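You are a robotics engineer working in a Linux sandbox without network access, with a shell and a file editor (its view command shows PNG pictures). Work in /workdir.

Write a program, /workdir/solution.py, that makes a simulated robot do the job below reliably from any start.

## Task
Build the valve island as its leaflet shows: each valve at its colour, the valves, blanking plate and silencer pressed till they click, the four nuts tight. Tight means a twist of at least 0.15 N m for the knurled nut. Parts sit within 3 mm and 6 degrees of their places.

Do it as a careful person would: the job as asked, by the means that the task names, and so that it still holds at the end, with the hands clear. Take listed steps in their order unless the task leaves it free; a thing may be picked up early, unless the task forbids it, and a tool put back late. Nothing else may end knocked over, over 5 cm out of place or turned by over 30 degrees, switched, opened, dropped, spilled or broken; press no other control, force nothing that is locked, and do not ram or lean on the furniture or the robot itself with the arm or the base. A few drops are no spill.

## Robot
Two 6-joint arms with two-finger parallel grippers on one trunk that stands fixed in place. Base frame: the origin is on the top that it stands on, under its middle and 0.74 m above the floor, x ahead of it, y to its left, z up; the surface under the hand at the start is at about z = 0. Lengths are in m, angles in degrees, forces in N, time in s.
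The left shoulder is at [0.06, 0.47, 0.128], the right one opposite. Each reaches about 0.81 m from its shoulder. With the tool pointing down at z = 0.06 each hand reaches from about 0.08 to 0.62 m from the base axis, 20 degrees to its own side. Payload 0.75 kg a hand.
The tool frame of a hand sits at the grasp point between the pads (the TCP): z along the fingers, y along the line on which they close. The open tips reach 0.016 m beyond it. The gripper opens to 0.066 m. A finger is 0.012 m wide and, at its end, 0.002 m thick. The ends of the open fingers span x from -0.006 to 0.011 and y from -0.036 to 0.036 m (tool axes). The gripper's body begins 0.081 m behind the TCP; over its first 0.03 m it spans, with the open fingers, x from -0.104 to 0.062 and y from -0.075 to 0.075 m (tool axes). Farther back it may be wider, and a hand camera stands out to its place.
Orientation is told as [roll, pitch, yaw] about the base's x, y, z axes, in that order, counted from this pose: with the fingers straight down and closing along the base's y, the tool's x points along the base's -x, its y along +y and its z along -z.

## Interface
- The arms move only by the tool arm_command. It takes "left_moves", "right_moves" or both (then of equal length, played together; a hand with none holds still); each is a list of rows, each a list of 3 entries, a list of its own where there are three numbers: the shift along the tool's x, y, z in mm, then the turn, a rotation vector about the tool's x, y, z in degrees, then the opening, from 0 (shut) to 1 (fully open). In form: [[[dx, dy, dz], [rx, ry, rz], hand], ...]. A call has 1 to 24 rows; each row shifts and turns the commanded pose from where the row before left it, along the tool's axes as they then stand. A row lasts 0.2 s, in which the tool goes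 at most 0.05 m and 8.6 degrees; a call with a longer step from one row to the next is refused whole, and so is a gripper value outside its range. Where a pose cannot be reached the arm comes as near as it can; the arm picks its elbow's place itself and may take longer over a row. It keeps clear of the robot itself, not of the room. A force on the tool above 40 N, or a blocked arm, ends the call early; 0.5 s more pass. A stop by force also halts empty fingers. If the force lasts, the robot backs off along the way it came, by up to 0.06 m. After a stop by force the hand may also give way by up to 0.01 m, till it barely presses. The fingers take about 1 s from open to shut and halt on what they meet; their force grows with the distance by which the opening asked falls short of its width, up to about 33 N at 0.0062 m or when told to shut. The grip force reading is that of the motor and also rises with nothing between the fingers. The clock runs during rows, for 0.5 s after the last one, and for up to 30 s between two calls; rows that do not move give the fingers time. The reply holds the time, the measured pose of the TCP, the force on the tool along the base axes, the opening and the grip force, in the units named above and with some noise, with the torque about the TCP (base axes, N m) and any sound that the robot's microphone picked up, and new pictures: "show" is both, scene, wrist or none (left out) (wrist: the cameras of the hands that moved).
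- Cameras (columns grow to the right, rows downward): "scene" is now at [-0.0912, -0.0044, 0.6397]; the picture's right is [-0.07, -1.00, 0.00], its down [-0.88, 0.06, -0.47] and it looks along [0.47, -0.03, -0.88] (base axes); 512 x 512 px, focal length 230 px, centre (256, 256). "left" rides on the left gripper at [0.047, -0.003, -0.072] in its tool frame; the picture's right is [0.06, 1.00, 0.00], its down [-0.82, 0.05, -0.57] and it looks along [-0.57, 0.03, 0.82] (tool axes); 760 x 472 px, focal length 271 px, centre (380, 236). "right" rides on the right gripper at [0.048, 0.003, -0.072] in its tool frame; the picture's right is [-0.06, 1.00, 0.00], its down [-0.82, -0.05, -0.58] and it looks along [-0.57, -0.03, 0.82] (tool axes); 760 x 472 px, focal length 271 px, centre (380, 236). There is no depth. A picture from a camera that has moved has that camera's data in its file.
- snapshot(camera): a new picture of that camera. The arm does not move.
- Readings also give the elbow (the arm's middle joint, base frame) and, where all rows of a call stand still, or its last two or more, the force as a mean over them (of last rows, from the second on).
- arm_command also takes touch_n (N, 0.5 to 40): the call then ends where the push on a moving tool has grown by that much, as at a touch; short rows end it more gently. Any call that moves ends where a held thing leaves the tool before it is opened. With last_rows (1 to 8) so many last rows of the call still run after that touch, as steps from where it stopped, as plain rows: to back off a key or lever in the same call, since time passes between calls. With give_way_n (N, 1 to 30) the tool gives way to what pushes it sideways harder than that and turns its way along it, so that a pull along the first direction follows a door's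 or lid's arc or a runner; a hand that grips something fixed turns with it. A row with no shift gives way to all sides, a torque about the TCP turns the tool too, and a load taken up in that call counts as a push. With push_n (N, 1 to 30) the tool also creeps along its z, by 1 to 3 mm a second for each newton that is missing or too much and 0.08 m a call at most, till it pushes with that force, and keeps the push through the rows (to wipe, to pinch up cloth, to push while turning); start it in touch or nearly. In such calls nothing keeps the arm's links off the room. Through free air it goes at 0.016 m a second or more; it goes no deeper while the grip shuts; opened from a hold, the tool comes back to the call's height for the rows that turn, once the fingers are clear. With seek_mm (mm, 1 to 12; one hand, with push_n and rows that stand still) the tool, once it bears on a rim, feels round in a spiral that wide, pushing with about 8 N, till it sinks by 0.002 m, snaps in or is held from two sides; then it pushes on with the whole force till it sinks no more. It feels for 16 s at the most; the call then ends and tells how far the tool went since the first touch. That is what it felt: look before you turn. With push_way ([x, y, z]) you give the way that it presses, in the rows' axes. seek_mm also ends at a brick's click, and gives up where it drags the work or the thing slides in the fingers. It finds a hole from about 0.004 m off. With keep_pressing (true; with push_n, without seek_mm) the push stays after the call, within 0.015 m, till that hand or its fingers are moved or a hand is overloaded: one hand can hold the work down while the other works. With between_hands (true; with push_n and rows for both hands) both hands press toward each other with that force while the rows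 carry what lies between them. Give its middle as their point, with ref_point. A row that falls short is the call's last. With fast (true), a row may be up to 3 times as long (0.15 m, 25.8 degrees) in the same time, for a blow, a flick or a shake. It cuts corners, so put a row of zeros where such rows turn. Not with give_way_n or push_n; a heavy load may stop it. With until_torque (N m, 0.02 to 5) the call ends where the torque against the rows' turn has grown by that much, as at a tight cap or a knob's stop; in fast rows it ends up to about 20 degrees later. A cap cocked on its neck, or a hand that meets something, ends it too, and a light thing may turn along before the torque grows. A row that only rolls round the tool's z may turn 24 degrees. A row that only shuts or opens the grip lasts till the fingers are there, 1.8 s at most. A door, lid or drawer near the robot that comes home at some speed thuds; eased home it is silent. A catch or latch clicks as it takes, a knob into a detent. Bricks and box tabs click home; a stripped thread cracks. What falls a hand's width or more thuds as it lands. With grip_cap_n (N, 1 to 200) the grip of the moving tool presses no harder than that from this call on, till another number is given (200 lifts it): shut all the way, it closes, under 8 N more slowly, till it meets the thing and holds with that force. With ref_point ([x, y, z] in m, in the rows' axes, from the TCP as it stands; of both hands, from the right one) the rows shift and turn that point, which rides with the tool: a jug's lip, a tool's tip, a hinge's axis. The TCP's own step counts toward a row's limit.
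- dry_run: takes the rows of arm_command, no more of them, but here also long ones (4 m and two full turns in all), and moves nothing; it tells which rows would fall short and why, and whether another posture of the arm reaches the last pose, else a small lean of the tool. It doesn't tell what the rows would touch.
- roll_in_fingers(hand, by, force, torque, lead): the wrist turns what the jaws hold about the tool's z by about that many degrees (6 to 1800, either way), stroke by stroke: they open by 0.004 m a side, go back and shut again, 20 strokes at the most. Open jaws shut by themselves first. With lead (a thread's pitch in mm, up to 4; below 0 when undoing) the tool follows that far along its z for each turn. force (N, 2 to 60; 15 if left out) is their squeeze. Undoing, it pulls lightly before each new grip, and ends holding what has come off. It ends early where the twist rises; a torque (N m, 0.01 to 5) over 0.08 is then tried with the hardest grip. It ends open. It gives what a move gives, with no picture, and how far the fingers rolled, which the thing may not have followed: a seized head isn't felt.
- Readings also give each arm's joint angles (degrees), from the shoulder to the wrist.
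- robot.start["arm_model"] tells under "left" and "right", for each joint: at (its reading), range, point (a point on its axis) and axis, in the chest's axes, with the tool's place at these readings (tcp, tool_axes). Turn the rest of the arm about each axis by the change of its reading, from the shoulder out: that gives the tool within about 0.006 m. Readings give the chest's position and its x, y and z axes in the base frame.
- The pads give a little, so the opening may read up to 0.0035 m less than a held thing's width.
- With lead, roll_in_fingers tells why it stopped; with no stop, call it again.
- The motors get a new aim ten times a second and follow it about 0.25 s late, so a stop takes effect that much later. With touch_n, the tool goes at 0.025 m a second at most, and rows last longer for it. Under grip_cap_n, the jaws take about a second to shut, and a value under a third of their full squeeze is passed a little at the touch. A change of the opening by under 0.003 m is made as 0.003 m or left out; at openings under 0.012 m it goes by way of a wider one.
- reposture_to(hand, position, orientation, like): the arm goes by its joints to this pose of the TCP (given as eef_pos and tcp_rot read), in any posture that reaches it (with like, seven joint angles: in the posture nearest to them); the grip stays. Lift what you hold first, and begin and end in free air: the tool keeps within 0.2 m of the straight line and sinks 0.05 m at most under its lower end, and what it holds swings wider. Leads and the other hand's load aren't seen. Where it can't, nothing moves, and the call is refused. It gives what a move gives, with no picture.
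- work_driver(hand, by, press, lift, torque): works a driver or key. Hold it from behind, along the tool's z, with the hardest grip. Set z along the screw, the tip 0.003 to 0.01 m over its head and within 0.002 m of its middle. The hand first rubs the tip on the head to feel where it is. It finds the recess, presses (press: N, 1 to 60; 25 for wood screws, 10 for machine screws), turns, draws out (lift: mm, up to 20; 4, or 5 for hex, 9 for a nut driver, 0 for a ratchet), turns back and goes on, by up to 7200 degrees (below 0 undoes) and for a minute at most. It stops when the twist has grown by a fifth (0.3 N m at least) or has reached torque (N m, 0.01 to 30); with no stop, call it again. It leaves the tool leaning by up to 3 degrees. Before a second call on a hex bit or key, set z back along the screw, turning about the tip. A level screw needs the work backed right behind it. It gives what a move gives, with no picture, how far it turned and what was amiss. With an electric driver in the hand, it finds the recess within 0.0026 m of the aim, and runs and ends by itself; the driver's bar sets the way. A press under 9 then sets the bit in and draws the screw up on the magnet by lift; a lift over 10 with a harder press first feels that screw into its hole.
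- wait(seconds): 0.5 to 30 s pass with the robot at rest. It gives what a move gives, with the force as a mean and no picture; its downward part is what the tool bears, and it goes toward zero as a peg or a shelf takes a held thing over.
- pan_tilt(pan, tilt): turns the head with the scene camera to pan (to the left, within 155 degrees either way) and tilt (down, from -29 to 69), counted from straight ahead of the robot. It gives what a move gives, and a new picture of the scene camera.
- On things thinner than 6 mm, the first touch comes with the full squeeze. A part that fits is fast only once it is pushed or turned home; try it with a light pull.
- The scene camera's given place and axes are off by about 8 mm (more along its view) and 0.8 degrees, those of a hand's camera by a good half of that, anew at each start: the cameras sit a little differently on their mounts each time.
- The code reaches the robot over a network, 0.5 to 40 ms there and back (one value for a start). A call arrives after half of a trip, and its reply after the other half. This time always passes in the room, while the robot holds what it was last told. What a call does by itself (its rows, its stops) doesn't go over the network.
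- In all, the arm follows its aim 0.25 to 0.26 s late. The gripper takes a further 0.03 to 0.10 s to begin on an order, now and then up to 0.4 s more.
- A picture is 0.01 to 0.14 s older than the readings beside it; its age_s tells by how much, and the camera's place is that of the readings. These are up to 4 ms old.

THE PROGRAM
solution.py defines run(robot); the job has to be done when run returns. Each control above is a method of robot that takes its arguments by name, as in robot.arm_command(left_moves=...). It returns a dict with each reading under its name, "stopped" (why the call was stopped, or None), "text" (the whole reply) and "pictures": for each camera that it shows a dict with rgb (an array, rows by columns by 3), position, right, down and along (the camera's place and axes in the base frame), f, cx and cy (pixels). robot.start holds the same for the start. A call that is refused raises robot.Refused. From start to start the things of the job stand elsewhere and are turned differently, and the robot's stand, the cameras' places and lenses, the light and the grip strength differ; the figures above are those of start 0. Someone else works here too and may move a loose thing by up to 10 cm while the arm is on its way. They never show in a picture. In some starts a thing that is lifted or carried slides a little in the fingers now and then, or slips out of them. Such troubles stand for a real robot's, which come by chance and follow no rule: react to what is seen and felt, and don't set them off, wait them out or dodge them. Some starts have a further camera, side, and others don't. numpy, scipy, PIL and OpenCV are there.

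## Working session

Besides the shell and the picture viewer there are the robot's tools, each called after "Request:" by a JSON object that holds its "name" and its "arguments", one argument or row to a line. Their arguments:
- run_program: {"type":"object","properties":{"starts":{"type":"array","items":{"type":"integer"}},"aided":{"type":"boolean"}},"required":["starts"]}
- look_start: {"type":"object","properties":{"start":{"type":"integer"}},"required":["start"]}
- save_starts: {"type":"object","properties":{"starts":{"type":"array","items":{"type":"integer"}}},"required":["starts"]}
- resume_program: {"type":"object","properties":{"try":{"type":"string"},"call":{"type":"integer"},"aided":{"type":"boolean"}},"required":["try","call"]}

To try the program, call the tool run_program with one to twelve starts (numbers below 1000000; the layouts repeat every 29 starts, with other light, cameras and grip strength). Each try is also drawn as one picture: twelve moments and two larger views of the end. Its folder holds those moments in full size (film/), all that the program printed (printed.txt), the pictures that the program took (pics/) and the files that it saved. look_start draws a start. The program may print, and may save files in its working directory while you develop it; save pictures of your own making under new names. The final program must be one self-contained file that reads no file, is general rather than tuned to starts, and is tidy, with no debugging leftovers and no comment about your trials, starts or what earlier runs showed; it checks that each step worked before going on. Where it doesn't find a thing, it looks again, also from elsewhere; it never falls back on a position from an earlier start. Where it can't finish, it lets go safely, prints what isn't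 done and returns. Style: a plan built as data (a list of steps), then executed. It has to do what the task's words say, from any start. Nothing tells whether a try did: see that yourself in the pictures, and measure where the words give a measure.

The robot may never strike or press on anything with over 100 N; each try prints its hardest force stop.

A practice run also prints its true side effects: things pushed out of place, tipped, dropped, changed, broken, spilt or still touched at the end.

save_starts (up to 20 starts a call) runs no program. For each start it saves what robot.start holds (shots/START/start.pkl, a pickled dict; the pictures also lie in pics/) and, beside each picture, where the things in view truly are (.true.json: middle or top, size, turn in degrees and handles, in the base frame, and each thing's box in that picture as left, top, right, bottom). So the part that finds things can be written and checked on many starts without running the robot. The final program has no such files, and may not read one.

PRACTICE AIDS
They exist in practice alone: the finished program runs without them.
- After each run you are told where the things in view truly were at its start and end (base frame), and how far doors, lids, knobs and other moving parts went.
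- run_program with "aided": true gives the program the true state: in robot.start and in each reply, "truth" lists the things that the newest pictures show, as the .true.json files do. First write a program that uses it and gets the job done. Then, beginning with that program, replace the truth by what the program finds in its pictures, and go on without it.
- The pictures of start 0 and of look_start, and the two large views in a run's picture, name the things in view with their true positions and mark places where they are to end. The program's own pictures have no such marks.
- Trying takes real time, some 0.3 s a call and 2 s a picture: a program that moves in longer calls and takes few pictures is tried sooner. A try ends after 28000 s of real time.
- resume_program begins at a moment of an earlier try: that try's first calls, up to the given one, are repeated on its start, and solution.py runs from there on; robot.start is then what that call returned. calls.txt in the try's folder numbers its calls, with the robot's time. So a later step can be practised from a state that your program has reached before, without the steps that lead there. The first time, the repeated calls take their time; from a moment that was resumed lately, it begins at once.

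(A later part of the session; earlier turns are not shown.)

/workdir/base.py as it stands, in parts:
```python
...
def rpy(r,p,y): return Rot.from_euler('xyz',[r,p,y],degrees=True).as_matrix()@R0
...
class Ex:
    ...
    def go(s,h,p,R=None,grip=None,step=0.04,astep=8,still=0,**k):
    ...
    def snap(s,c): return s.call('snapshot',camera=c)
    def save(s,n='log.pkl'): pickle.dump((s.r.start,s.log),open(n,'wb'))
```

Request:
{"name": "run_program", "arguments": {
  "starts": [2],
  "aided": true
}}

```text
start 2: the program ran to its end; ended at 7 s after 8 calls; force stops 0; side effects: none; picture: runs/004_start2/film.png
truly, at the start (base frame, m): valve manifold middle [0.284, -0.087, 0.025], turned 63.0 degrees; solenoid coil middle [0.094, -0.213, 0.014], turned -74.0 degrees; solenoid coil middle [0.248, -0.452, 0.014], turned -136.0 degrees; solenoid coil middle [0.204, -0.319, 0.014], turned 88.0 degrees; solenoid coil middle [0.273, -0.304, 0.014], turned -27.0 degrees; red valve middle [0.177, 0.233, 0.036], turned -85.0 degrees; green valve middle [0.243, 0.116, 0.036], turned -110.0 degrees; knurled nut middle [0.413, 0.119, 0.007], turned -1.0 degrees; yellow valve middle [0.233, 0.374, 0.015], turned 118.0 degrees; knurled nut middle [0.449, 0.209, 0.007], turned -164.0 degrees; blue valve middle [0.325, 0.15, 0.036], turned -98.0 degrees; knurled nut middle [0.417, 0.285, 0.007], turned 36.0 degrees; silencer middle [0.485, -0.399, 0.009], turned -31.0 degrees; blanking plate middle [0.352, -0.298, 0.01], turned -69.0 degrees; valve island leaflet middle [0.635, -0.136, 0.133], turned -88.0 degrees; silencer holder middle [0.38, -0.405, 0.009], turned -90.0 degrees
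truly, at the end (base frame, m): valve manifold middle [0.284, -0.087, 0.025], turned 63.0 degrees; solenoid coil middle [0.094, -0.213, 0.014], turned -74.0 degrees; solenoid coil middle [0.248, -0.452, 0.014], turned -136.0 degrees; solenoid coil middle [0.204, -0.319, 0.014], turned 88.0 degrees; solenoid coil middle [0.273, -0.304, 0.014], turned -27.0 degrees; red valve middle [0.177, 0.233, 0.036], turned -85.0 degrees; knurled nut middle [0.48, 0.084, 0.007], turned 142.0 degrees; green valve middle [0.243, 0.116, 0.036], turned -110.0 degrees; knurled nut middle [0.413, 0.119, 0.007], turned -1.0 degrees; yellow valve middle [0.233, 0.374, 0.015], turned 118.0 degrees; knurled nut middle [0.449, 0.209, 0.007], turned -164.0 degrees; blue valve middle [0.325, 0.15, 0.036], turned -98.0 degrees; knurled nut middle [0.417, 0.285, 0.007], turned 36.0 degrees; silencer middle [0.485, -0.399, 0.009], turned -31.0 degrees; blanking plate middle [0.352, -0.298, 0.01], turned -69.0 degrees; valve island leaflet middle [0.635, -0.136, 0.133], turned -88.0 degrees
e', 'centre': [0.233, 0.374, 0.015], 'size': [0.03, 0.06, 0.072], 'yaw': 118.0, 'tilt': 90, 'foot_top_z': [0.0, 0.03]}, {'name': 'knurled nut', 'centre': [0.449, 0.209, 0.007], 'size': [0.023, 0.023, 0.014], 'yaw': -164.0, 'tilt': 0, 'foot_top_z': [0.0, 0.014]}, {'name': 'blue valve', 'centre': [0.325, 0.15, 0.036], 'size': [0.03, 0.06, 0.072], 'yaw': -98.0, 'tilt': 0, 'foot_top_z': [0.0, 0.072]}, {'name': 'knurled nut', 'centre': [0.417, 0.285, 0.007], 'size': [0.023, 0.023, 0.014], 'yaw': 36.0, 'tilt': 0, 'foot_top_z': [0.0, 0.014]}, {'name': 'silencer', 'centre': [0.485, -0.399, 0.009], 'size': [0.018, 0.018, 0.054], 'yaw': -31.0, 'tilt': 91, 'foot_top_z': [0.0, 0.018]}, {'name': 'blanking plate', 'centre': [0.352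, -0.298, 0.01], 'size': [0.03, 0.06, 0.02], 'yaw': -69.0, 'tilt': 0, 'foot_top_z': [0.0, 0.02]}, {'name': 'valve island leaflet', 'centre': [0.635, -0.136, 0.133], 'size': [0.42, 0.193, 0.265], 'yaw': -88.0, 'tilt': 0, 'foot_top_z': [0.0, 0.265]}, {'name': 'silencer holder', 'centre': [0.38, -0.405, 0.009], 'size': [0.05, 0.044, 0.018], 'yaw': -90.0, 'tilt': 0, 'foot_top_z': [0.0, 0.018]}]
left go [0.3  0.4  0.25] err mm [-0.5 -0.4 -1.2] deg [-0.   0.2  0.1] F [7.5, -2.4, 5.3] q [16.3, -20.5, 0.0, 106.9, 0.1, 93.8, 16.4] t 1.6
right go [ 0.33 -0.15  0.2 ] err mm [ 1.   1.9 -3.6] deg [-0.3  0.5 -0.1] F [7.1, 10.4, 3.2] q [57.7, 4.8, 0.0, 92.3, -17.3, 73.2, 61.3] t 2.7
taken dict_keys(['stopped', 'text', 'taken', 'truth', 'pictures'])
right go [ 0.45 -0.05  0.17] err mm [-4.6 -1.8  5.7] deg [ 0.5 -0.2  0.1] F [-10.7, -12.7, -4.4] q [55.6, 30.8, 0.0, 60.6, -25.5, 71.8, 60.0] t 4.2
right go [ 0.47 -0.22  0.17] err mm [ 4.2 -0.8 -4.6] deg [-0.3  0.3 -0.3] F [10.0, 9.9, 1.0] q [38.5, 10.3, 0.0, 94.0, -22.7, 54.3, 48.5] t 5.8
time_s: 7.1
left_eef_pos: [0.2982, 0.3995, 0.2475]
left_tcp_rot: [-0.2, 0.3, 0.0]
left_ft_force: [5.1, -2.8, 3.7]
left_moment: [0.14, 0.2, 0.04]
left_finger_gap: 0.0659
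left_gripper_force: 0.1
left_joint angles: [16.3, -20.7, 0.0, 107.3, 0.3, 93.6, 16.3]
left_elbow: [0.0119, 0.4841, 0.4303]
right_eef_pos: [0.4734, -0.2212, 0.165]
right_tcp_rot: [-0.4, -29.6, 0.0]
right_ft_force: [10.8, 8.7, 1.0]
right_moment: [-0.29, 0.17, -0.13]
right_finger_gap: 0.0659
right_gripper_force: 0.0
right_joint angles: [38.5, 10.1, 0.0, 94.1, -22.7, 54.2, 48.4]
right_elbow: [0.1472, -0.401, 0.413]
chest position: [-0.0002, -0.0002, 0.1279]
chest axes: [[1.0, 0.0, 0.0], [0.0, 1.0, 0.0], [0.0, 0.0, 1.0]]
head pan, tilt: [-9.9, 39.9]
6.672960996627808
```

```bash
cd /workdir; ls -R runs/004_start2; head -c 300 runs/004_start2/printed.txt; cat runs/004_start2/calls.txt | cut -c1-200
```

```text
runs/004_start2:
calls.txt
film
film.png
log.pkl
pics
printed.txt
solution.py

runs/004_start2/film:
00_0s.png
01_0s.png
02_6s.png
03_6s.png
04_6s.png
05_6s.png
06_7s.png
07_7s.png
08_7s.png
09_7s.png
10_7s.png
11_7s.png

runs/004_start2/pics:
000_left.json
000_left.png
000_right.json
000_right.png
000_scene.json
000_scene.png
003_right.json
003_right.png
005_right.json
005_right.png
008_right.json
008_right.png
009_scene.json
009_scene.png
/workdir/runs/004_start2 ['.link', 'solution.py', 'printed.txt', 'pics'] True
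[{'name': 'valve manifold', 'centre': [0.284, -0.087, 0.025], 'size': [0.319, 0.09, 0.05], 'yaw': 63.0, 'tilt': 0, 'foot_top_z': [0.0, 0.05]}, {'name': 'solenoid coil', 'centre': [0.094, -0.213, 0.014], 'size': [0.028, 0.01 1.6 s arm_command
2 2.7 s arm_command
3 2.8 s snapshot
4 4.2 s arm_command
5 4.3 s snapshot
6 5.8 s arm_command
7 5.9 s snapshot
8 7.1 s pan_tilt
```

```bash
cd /workdir; python3 -c "
import cv2,numpy as np
a=[cv2.resize(cv2.imread(f'runs/004_start2/pics/{n}_right.png')[::-1,::-1][:300,100:660],None,fx=1.7,fy=1.7,interpolation=cv2.INTER_CUBIC) for n in ('003','005','008')]
b=cv2.resize(cv2.imread('runs/004_start2/pics/009_scene.png')[150:450,0:512],(952,510))
cv2.imwrite('v/a.png',np.vstack([np.hstack(a[:2]),np.hstack([a[2],b])]))"
```

```text
(no output)
```

View /workdir/v/a.png

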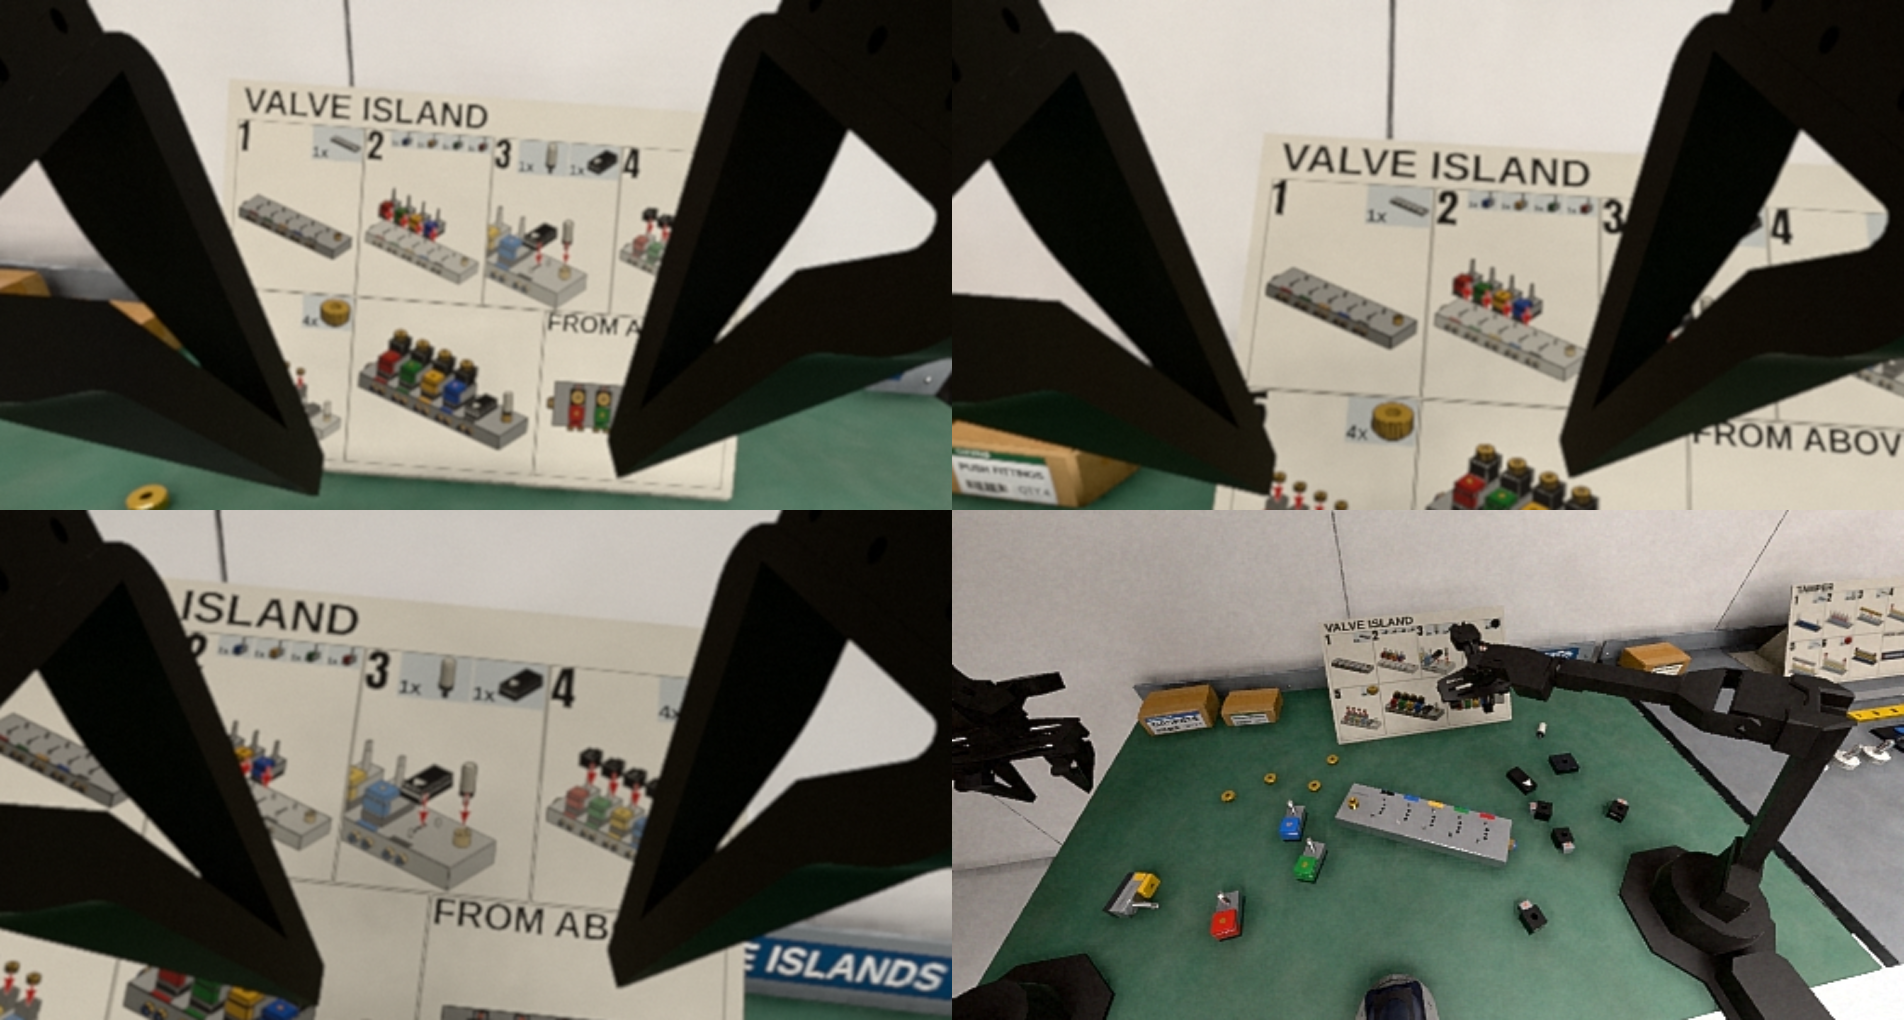

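```bash
cd /workdir; cat > solution.py <<'EOF'
import sys; sys.path.insert(0,'/workdir')
from base import *
def run(robot):
    e=Ex(robot); t=time.time()
    e.go('left',[0.3,0.4,0.25],rpy(0,0,0))
    e.go('right',[0.42,-0.27,0.17],rpy(0,-45,0))
    e.go('right',[0.52,-0.27,0.09],rpy(0,-55,0)); e.snap('right')
    e.go('right',[0.52,-0.14,0.09],rpy(0,-55,0)); e.snap('right')
    e.go('right',[0.56,-0.29,0.2],rpy(0,-60,0)); e.snap('right')
    e.go('right',[0.56,-0.19,0.2],rpy(0,-60,0)); e.snap('right')
    e.go('right',[0.4,-0.2,0.2],rpy(0,0,0))
    # manifold
    e.go('right',[0.30,-0.087,0.16],rpy(0,0,-27)); e.snap('right')
    e.go('right',[0.26,-0.16,0.09],rpy(0,0,-27)); e.snap('right')
    e.go('right',[0.32,-0.02,0.09],rpy(0,0,-27)); e.snap('right')
    e.go('right',[0.30,-0.087,0.16],rpy(0,0,63)); e.snap('right')
    # coil, plate, silencer
    e.go('right',[0.273,-0.304,0.12],rpy(0,0,0))
    e.go('right',[0.273,-0.304,0.055],rpy(0,0,-27)); e.snap('right')
    e.go('right',[0.273,-0.304,0.055],rpy(0,0,63)); e.snap('right')
    e.go('right',[0.352,-0.298,0.05],rpy(0,0,21)); e.snap('right')
    e.go('right',[0.485,-0.399,0.045],rpy(0,0,-31)); e.snap('right')
    e.go('right',[0.485,-0.399,0.045],rpy(0,0,59)); e.snap('right')
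    e.go('right',[0.38,-0.405,0.05],rpy(0,0,0)); e.snap('right')
    # valves and nut
    e.go('left',[0.233,0.374,0.06],rpy(0,0,28)); e.snap('left')
    e.go('left',[0.233,0.374,0.06],rpy(0,0,-62)); e.snap('left')
    e.go('left',[0.233,0.374,0.06],rpy(0,0,-152)); e.snap('left')
    e.go('left',[0.2,0.3,0.12],rpy(0,0,-85))
    e.go('left',[0.177,0.233,0.1],rpy(0,0,-85)); e.snap('left')
    e.go('left',[0.177,0.233,0.1],rpy(0,0,5)); e.snap('left')
    e.go('left',[0.417,0.285,0.1],rpy(0,0,0))
    e.go('left',[0.417,0.285,0.04],rpy(0,0,0)); e.snap('left')
    print(time.time()-t)
    e.save()
EOF
```

```text
(no output)
```

Request:
{"name": "run_program", "arguments": {
  "starts": [2]
}}

```text
start 2: the program ran to its end; ended at 51 s after 46 calls; force stops 0; side effects: none; picture: runs/005_start2/film.png
truly, at the start (base frame, m): valve manifold middle [0.284, -0.087, 0.025], turned 63.0 degrees; solenoid coil middle [0.094, -0.213, 0.014], turned -74.0 degrees; solenoid coil middle [0.248, -0.452, 0.014], turned -136.0 degrees; solenoid coil middle [0.204, -0.319, 0.014], turned 88.0 degrees; solenoid coil middle [0.273, -0.304, 0.014], turned -27.0 degrees; red valve middle [0.177, 0.233, 0.036], turned -85.0 degrees; green valve middle [0.243, 0.116, 0.036], turned -110.0 degrees; knurled nut middle [0.413, 0.119, 0.007], turned -1.0 degrees; yellow valve middle [0.233, 0.374, 0.015], turned 118.0 degrees; knurled nut middle [0.449, 0.209, 0.007], turned -164.0 degrees; blue valve middle [0.325, 0.15, 0.036], turned -98.0 degrees; knurled nut middle [0.417, 0.285, 0.007], turned 36.0 degrees; silencer middle [0.485, -0.399, 0.009], turned -31.0 degrees; blanking plate middle [0.352, -0.298, 0.01], turned -69.0 degrees; valve island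 leaflet middle [0.635, -0.136, 0.133], turned -88.0 degrees; silencer holder middle [0.38, -0.405, 0.009], turned -90.0 degrees
truly, at the end (base frame, m): valve manifold middle [0.284, -0.087, 0.025], turned 63.0 degrees; solenoid coil middle [0.094, -0.213, 0.014], turned -74.0 degrees; solenoid coil middle [0.248, -0.452, 0.014], turned -136.0 degrees; solenoid coil middle [0.204, -0.319, 0.014], turned 88.0 degrees; solenoid coil middle [0.273, -0.304, 0.014], turned -27.0 degrees; red valve middle [0.177, 0.233, 0.036], turned -85.0 degrees; knurled nut middle [0.48, 0.084, 0.007], turned 142.0 degrees; green valve middle [0.243, 0.116, 0.036], turned -110.0 degrees; knurled nut middle [0.413, 0.119, 0.007], turned -1.0 degrees; yellow valve middle [0.233, 0.374, 0.015], turned 118.0 degrees; blue valve middle [0.325, 0.15, 0.036], turned -98.0 degrees; knurled nut middle [0.417, 0.285, 0.007], turned 36.0 degrees; silencer middle [0.485, -0.399, 0.009], turned -31.0 degrees; blanking plate middle [0.352, -0.298, 0.01], turned -69.0 degrees; silencer holder middle [0.38, -0.405, 0.009], turned -90.0 degrees; push fittings carton middle [0.687, 0.275, 0.025], turned -93.0 degrees
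, 84.4] t 13.9
right go [ 0.32 -0.02  0.09] err mm [-1.6 -1.5  6.1] deg [ 0.7 -0.6 -0.1] F [-8.1, -13.4, -2.9] q [60.1, 34.2, 0.0, 64.8, -0.2, 80.1, 87.1] t 15.3
right go [ 0.3   -0.087  0.16 ] err mm [ 1.   7.1 -8.2] deg [-0.4  0.2 -0.1] F [6.6, 11.3, -0.6] q [58.4, 20.8, 0.0, 76.0, -0.1, 83.7, -4.6] t 18.3
right go [ 0.273 -0.304  0.12 ] err mm [ 1.8 -1.8  3.7] deg [0.5 0.2 0.9] F [7.7, 5.5, 1.1] q [37.1, -12.9, 0.0, 124.5, 0.5, 68.3, 36.0] t 20.5
right go [ 0.273 -0.304  0.055] err mm [2.2 0.2 6.5] deg [ 0.6 -0.8 -0.4] F [0.7, 0.7, 5.2] q [37.7, -7.0, 0.0, 132.0, 0.1, 54.0, 64.9] t 21.9
right go [ 0.273 -0.304  0.055] err mm [-2.   0.5 -1.1] deg [ 0.1  0.  -0.1] F [0.8, 2.0, 3.6] q [38.2, -5.9, 0.0, 132.6, 0.1, 53.3, -24.9] t 24.9
right go [ 0.352 -0.298  0.05 ] err mm [-2.9 -2.4 -3.5] deg [-0.3  0.4  0.3] F [-8.4, -3.7, -0.3] q [30.4, 6.3, 0.0, 119.0, 0.0, 55.2, 9.1] t 26.7
right go [ 0.485 -0.399  0.045] err mm [-1.3  1.4 -0.5] deg [ 0.2  0.1 -0.3] F [-11.0, -1.5, -0.3] q [9.6, 21.6, 0.0, 96.5, 0.3, 62.1, 40.7] t 28.7
right go [ 0.485 -0.399  0.045] err mm [ 0.9  1.2 -0.2] deg [ 0.2 -0.1 -0.2] F [-9.0, -0.5, 0.4] q [9.6, 21.8, 0.0, 96.0, 0.1, 62.1, -49.4] t 31.7
right go [ 0.38  -0.405  0.05 ] err mm [ 2.8 -2.6 -2.6] deg [-0.2  0.6  0.4] F [10.8, 1.0, -1.5] q [11.0, 5.2, 0.0, 120.3, -0.1, 55.1, 10.6] t 33.9
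left go [0.233 0.374 0.06 ] err mm [ 7.5 -0.6  5.8] deg [-0.1 -0.9 -0.1] F [0.5, -0.1, 4.7] q [28.4, -20.5, 0.0, 143.7, -0.2, 56.0, 56.4] t 35.7
left go [0.233 0.374 0.06 ] err mm [-3.2  0.4 -2.9] deg [0.2 0.5 0.5] F [3.9, -2.1, -1.0] q [29.3, -20.3, 0.0, 145.6, 0.0, 55.3, -32.3] t 38.9
left go [0.233 0.374 0.06 ] err mm [-2.1  0.8 -3. ] deg [ 0.2  0.1 -0.2] F [1.5, -0.9, -3.1] q [29.3, -20.4, 0.0, 145.6, -0.2, 54.9, -122.8] t 41.9
left go [0.2  0.3  0.12] err mm [0.  1.6 0.2] deg [-0.1 -0.2 -0.4] F [-3.4, 4.6, -3.7] q [50.4, -22.9, 0.0, 133.9, -0.2, 68.8, -34.9] t 44.3
left go [0.177 0.233 0.1  ] err mm [1.7 2.4 0.7] deg [0.6 0.1 0.1] F [-3.0, 6.6, 0.1] q [63.4, -11.9, 0.0, 128.3, -0.3, 64.2, -21.5] t 45.3
left go [0.177 0.233 0.1  ] err mm [ 0.7 -3.6  0.6] deg [-0.5 -0.3 -0.1] F [-0.9, 0.9, -0.1] q [64.0, -11.7, 0.0, 128.2, 0.0, 63.0, 68.8] t 48.3
left go [0.417 0.285 0.1  ] err mm [-2.  -0.5 -1.4] deg [-0.3  0.4  0.3] F [-8.7, 5.0, -1.9] q [27.4, 12.4, 0.0, 99.1, 0.5, 68.8, 27.4] t 50.3
left go [0.417 0.285 0.04 ] err mm [ 1.4 -0.8  4.3] deg [-0.3 -0.1  0.1] F [2.4, -0.9, 4.5] q [27.3, 17.1, 0.0, 103.6, 0.3, 59.1, 27.3] t 51.3
51.52385425567627
```

```bash
cd /workdir; ls runs/005_start2/pics/*.png | xargs -n1 basename | tr '\n' ' '; cat > mont.py <<'EOF'
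import sys,cv2,numpy as np,glob
def mont(files,out,crop=None,scale=1,cols=2,flip=False,gamma=1):
    ims=[]
    for f in files:
        im=cv2.imread(f) if isinstance(f,str) else f
        if crop: im=im[crop[1]:crop[3],crop[0]:crop[2]]
        if flip: im=im[::-1,::-1]
        if gamma!=1: im=(255*(im/255.)**gamma).astype(np.uint8)
        im=cv2.resize(im,None,fx=scale,fy=scale,interpolation=cv2.INTER_CUBIC if scale>=1 else cv2.INTER_AREA)
        if isinstance(f,str): cv2.putText(im,f.split('/')[-1][:-4],(4,16),0,0.5,(0,255,255),1)
        ims.append(im)
    H=max(i.shape[0] for i in ims);W=max(i.shape[1] for i in ims)
    ims=[np.pad(i,((0,H-i.shape[0]),(0,W-i.shape[1]),(0,0))) for i in ims]
    while len(ims)%cols: ims.append(np.zeros_like(ims[0]))
    cv2.imwrite(out,np.vstack([np.hstack(ims[i:i+cols]) for i in range(0,len(ims),cols)]))
EOF
python3 -c "
from mont import *
F=sorted(glob.glob('runs/005_start2/pics/*.png'))[3:]
mont(F[:4],'v/a.png',crop=(200,0,560,260),scale=2.5,flip=True)
mont(F[4:8],'v/b.png',crop=(0,0,760,330),scale=1.25,flip=True)
"
```

```text
000_left.png 000_right.png 000_scene.png 004_right.png 007_right.png 009_right.png 011_right.png 015_right.png 017_right.png 019_right.png 022_right.png 025_right.png 028_right.png 030_right.png 032_right.png 035_right.png 037_right.png 039_left.png 042_left.png 044_left.png 048_left.png 050_left.png 054_left.png 
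```

View /workdir/v/a.png

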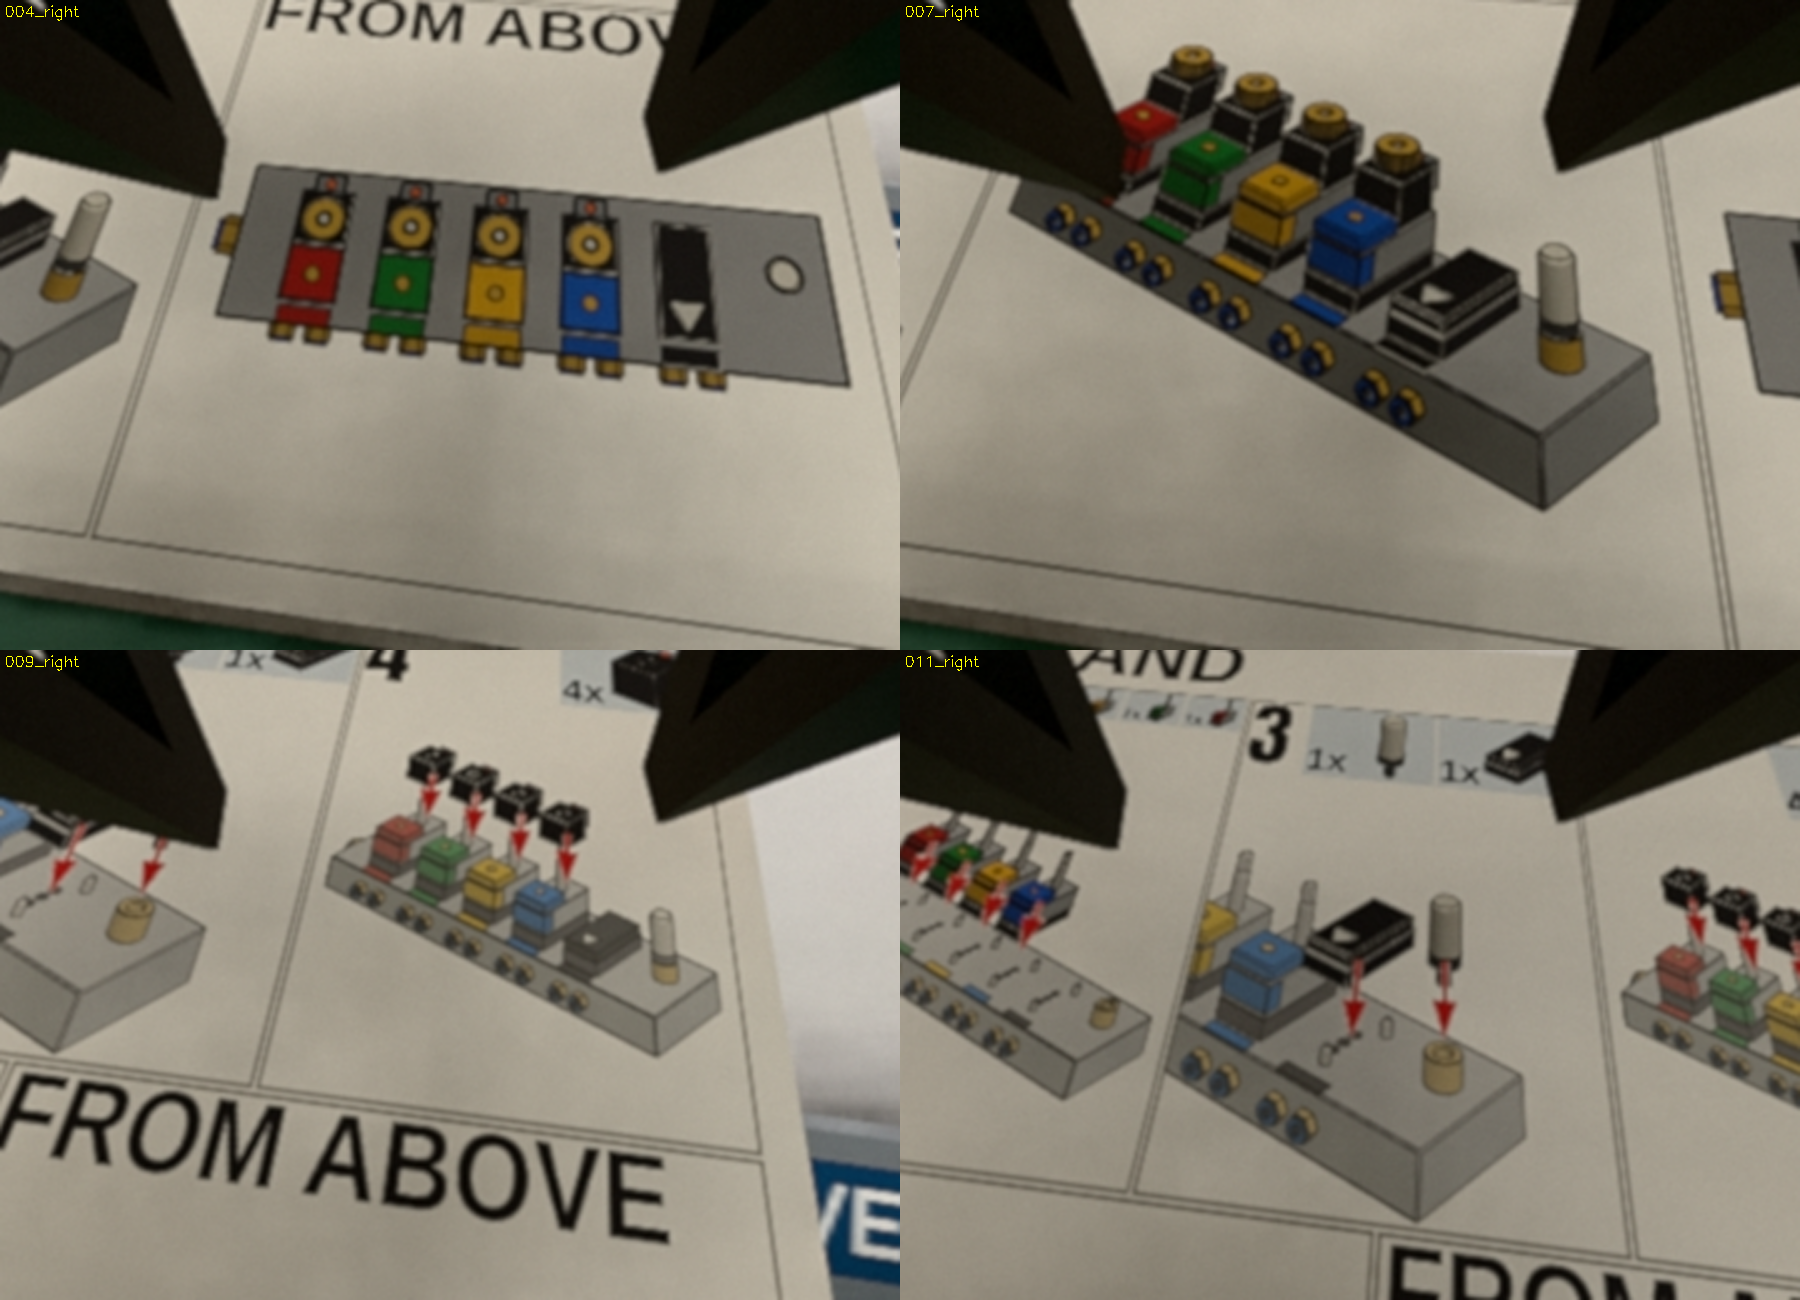

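View /workdir/v/b.png

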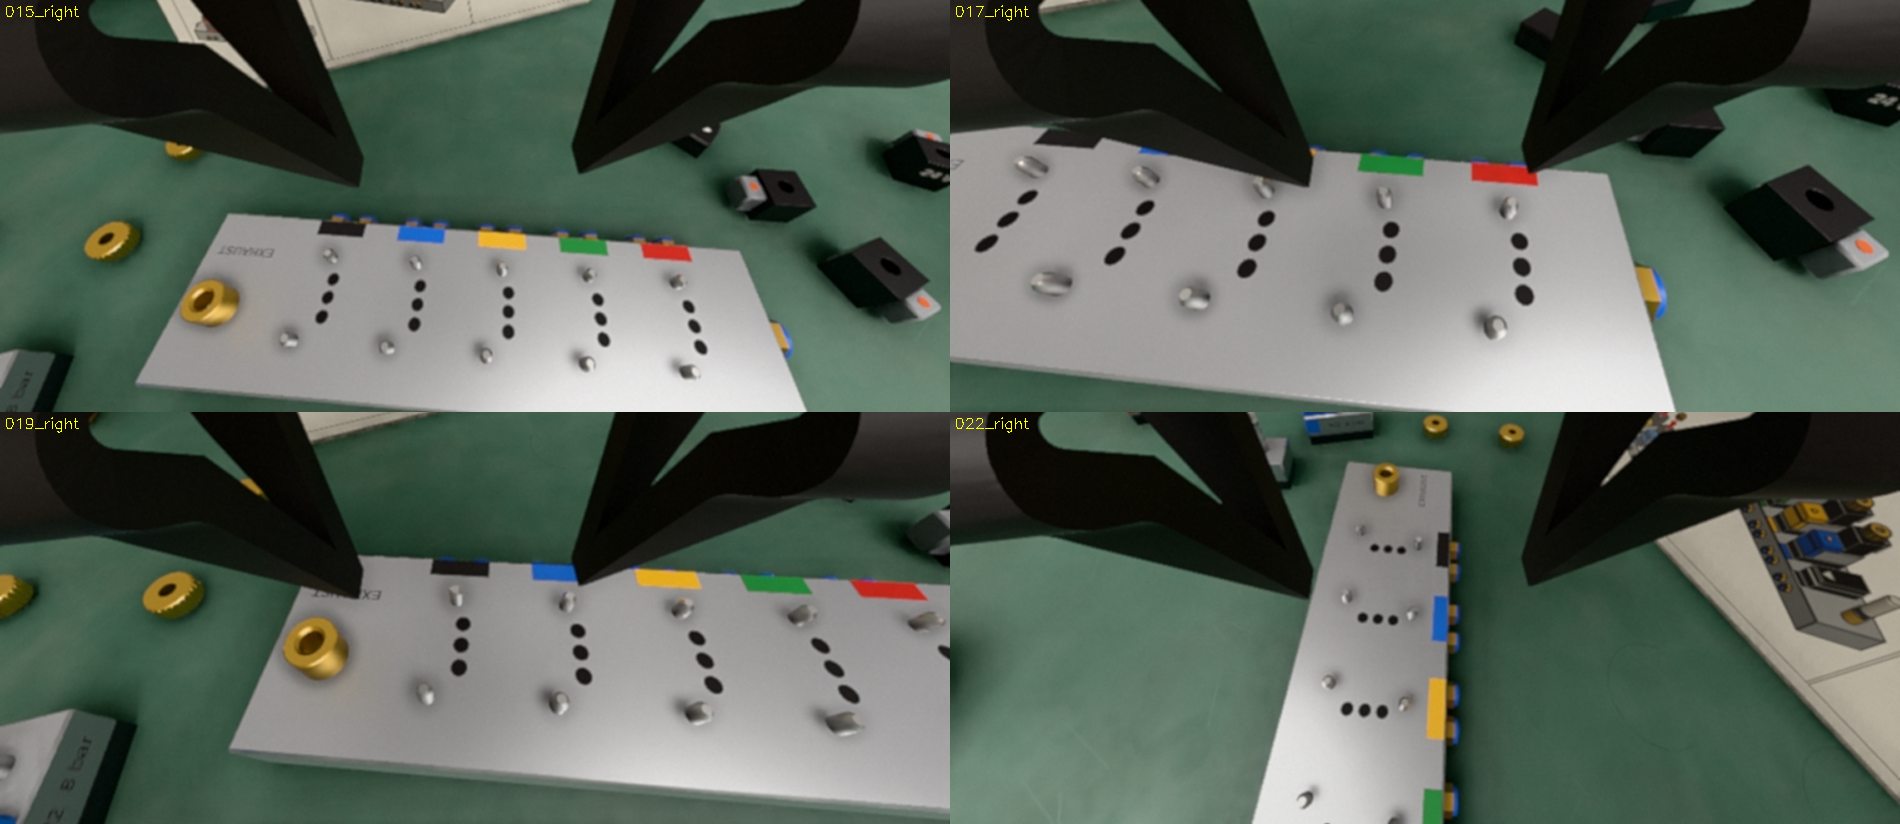

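```bash
cd /workdir; python3 -c "
from mont import *
F=sorted(glob.glob('runs/005_start2/pics/*.png'))[3:]
mont(F[8:],'v/a.png',crop=(260,40,500,240),scale=2,flip=True,cols=4,gamma=0.7)
"
```

```text
(no output)
```

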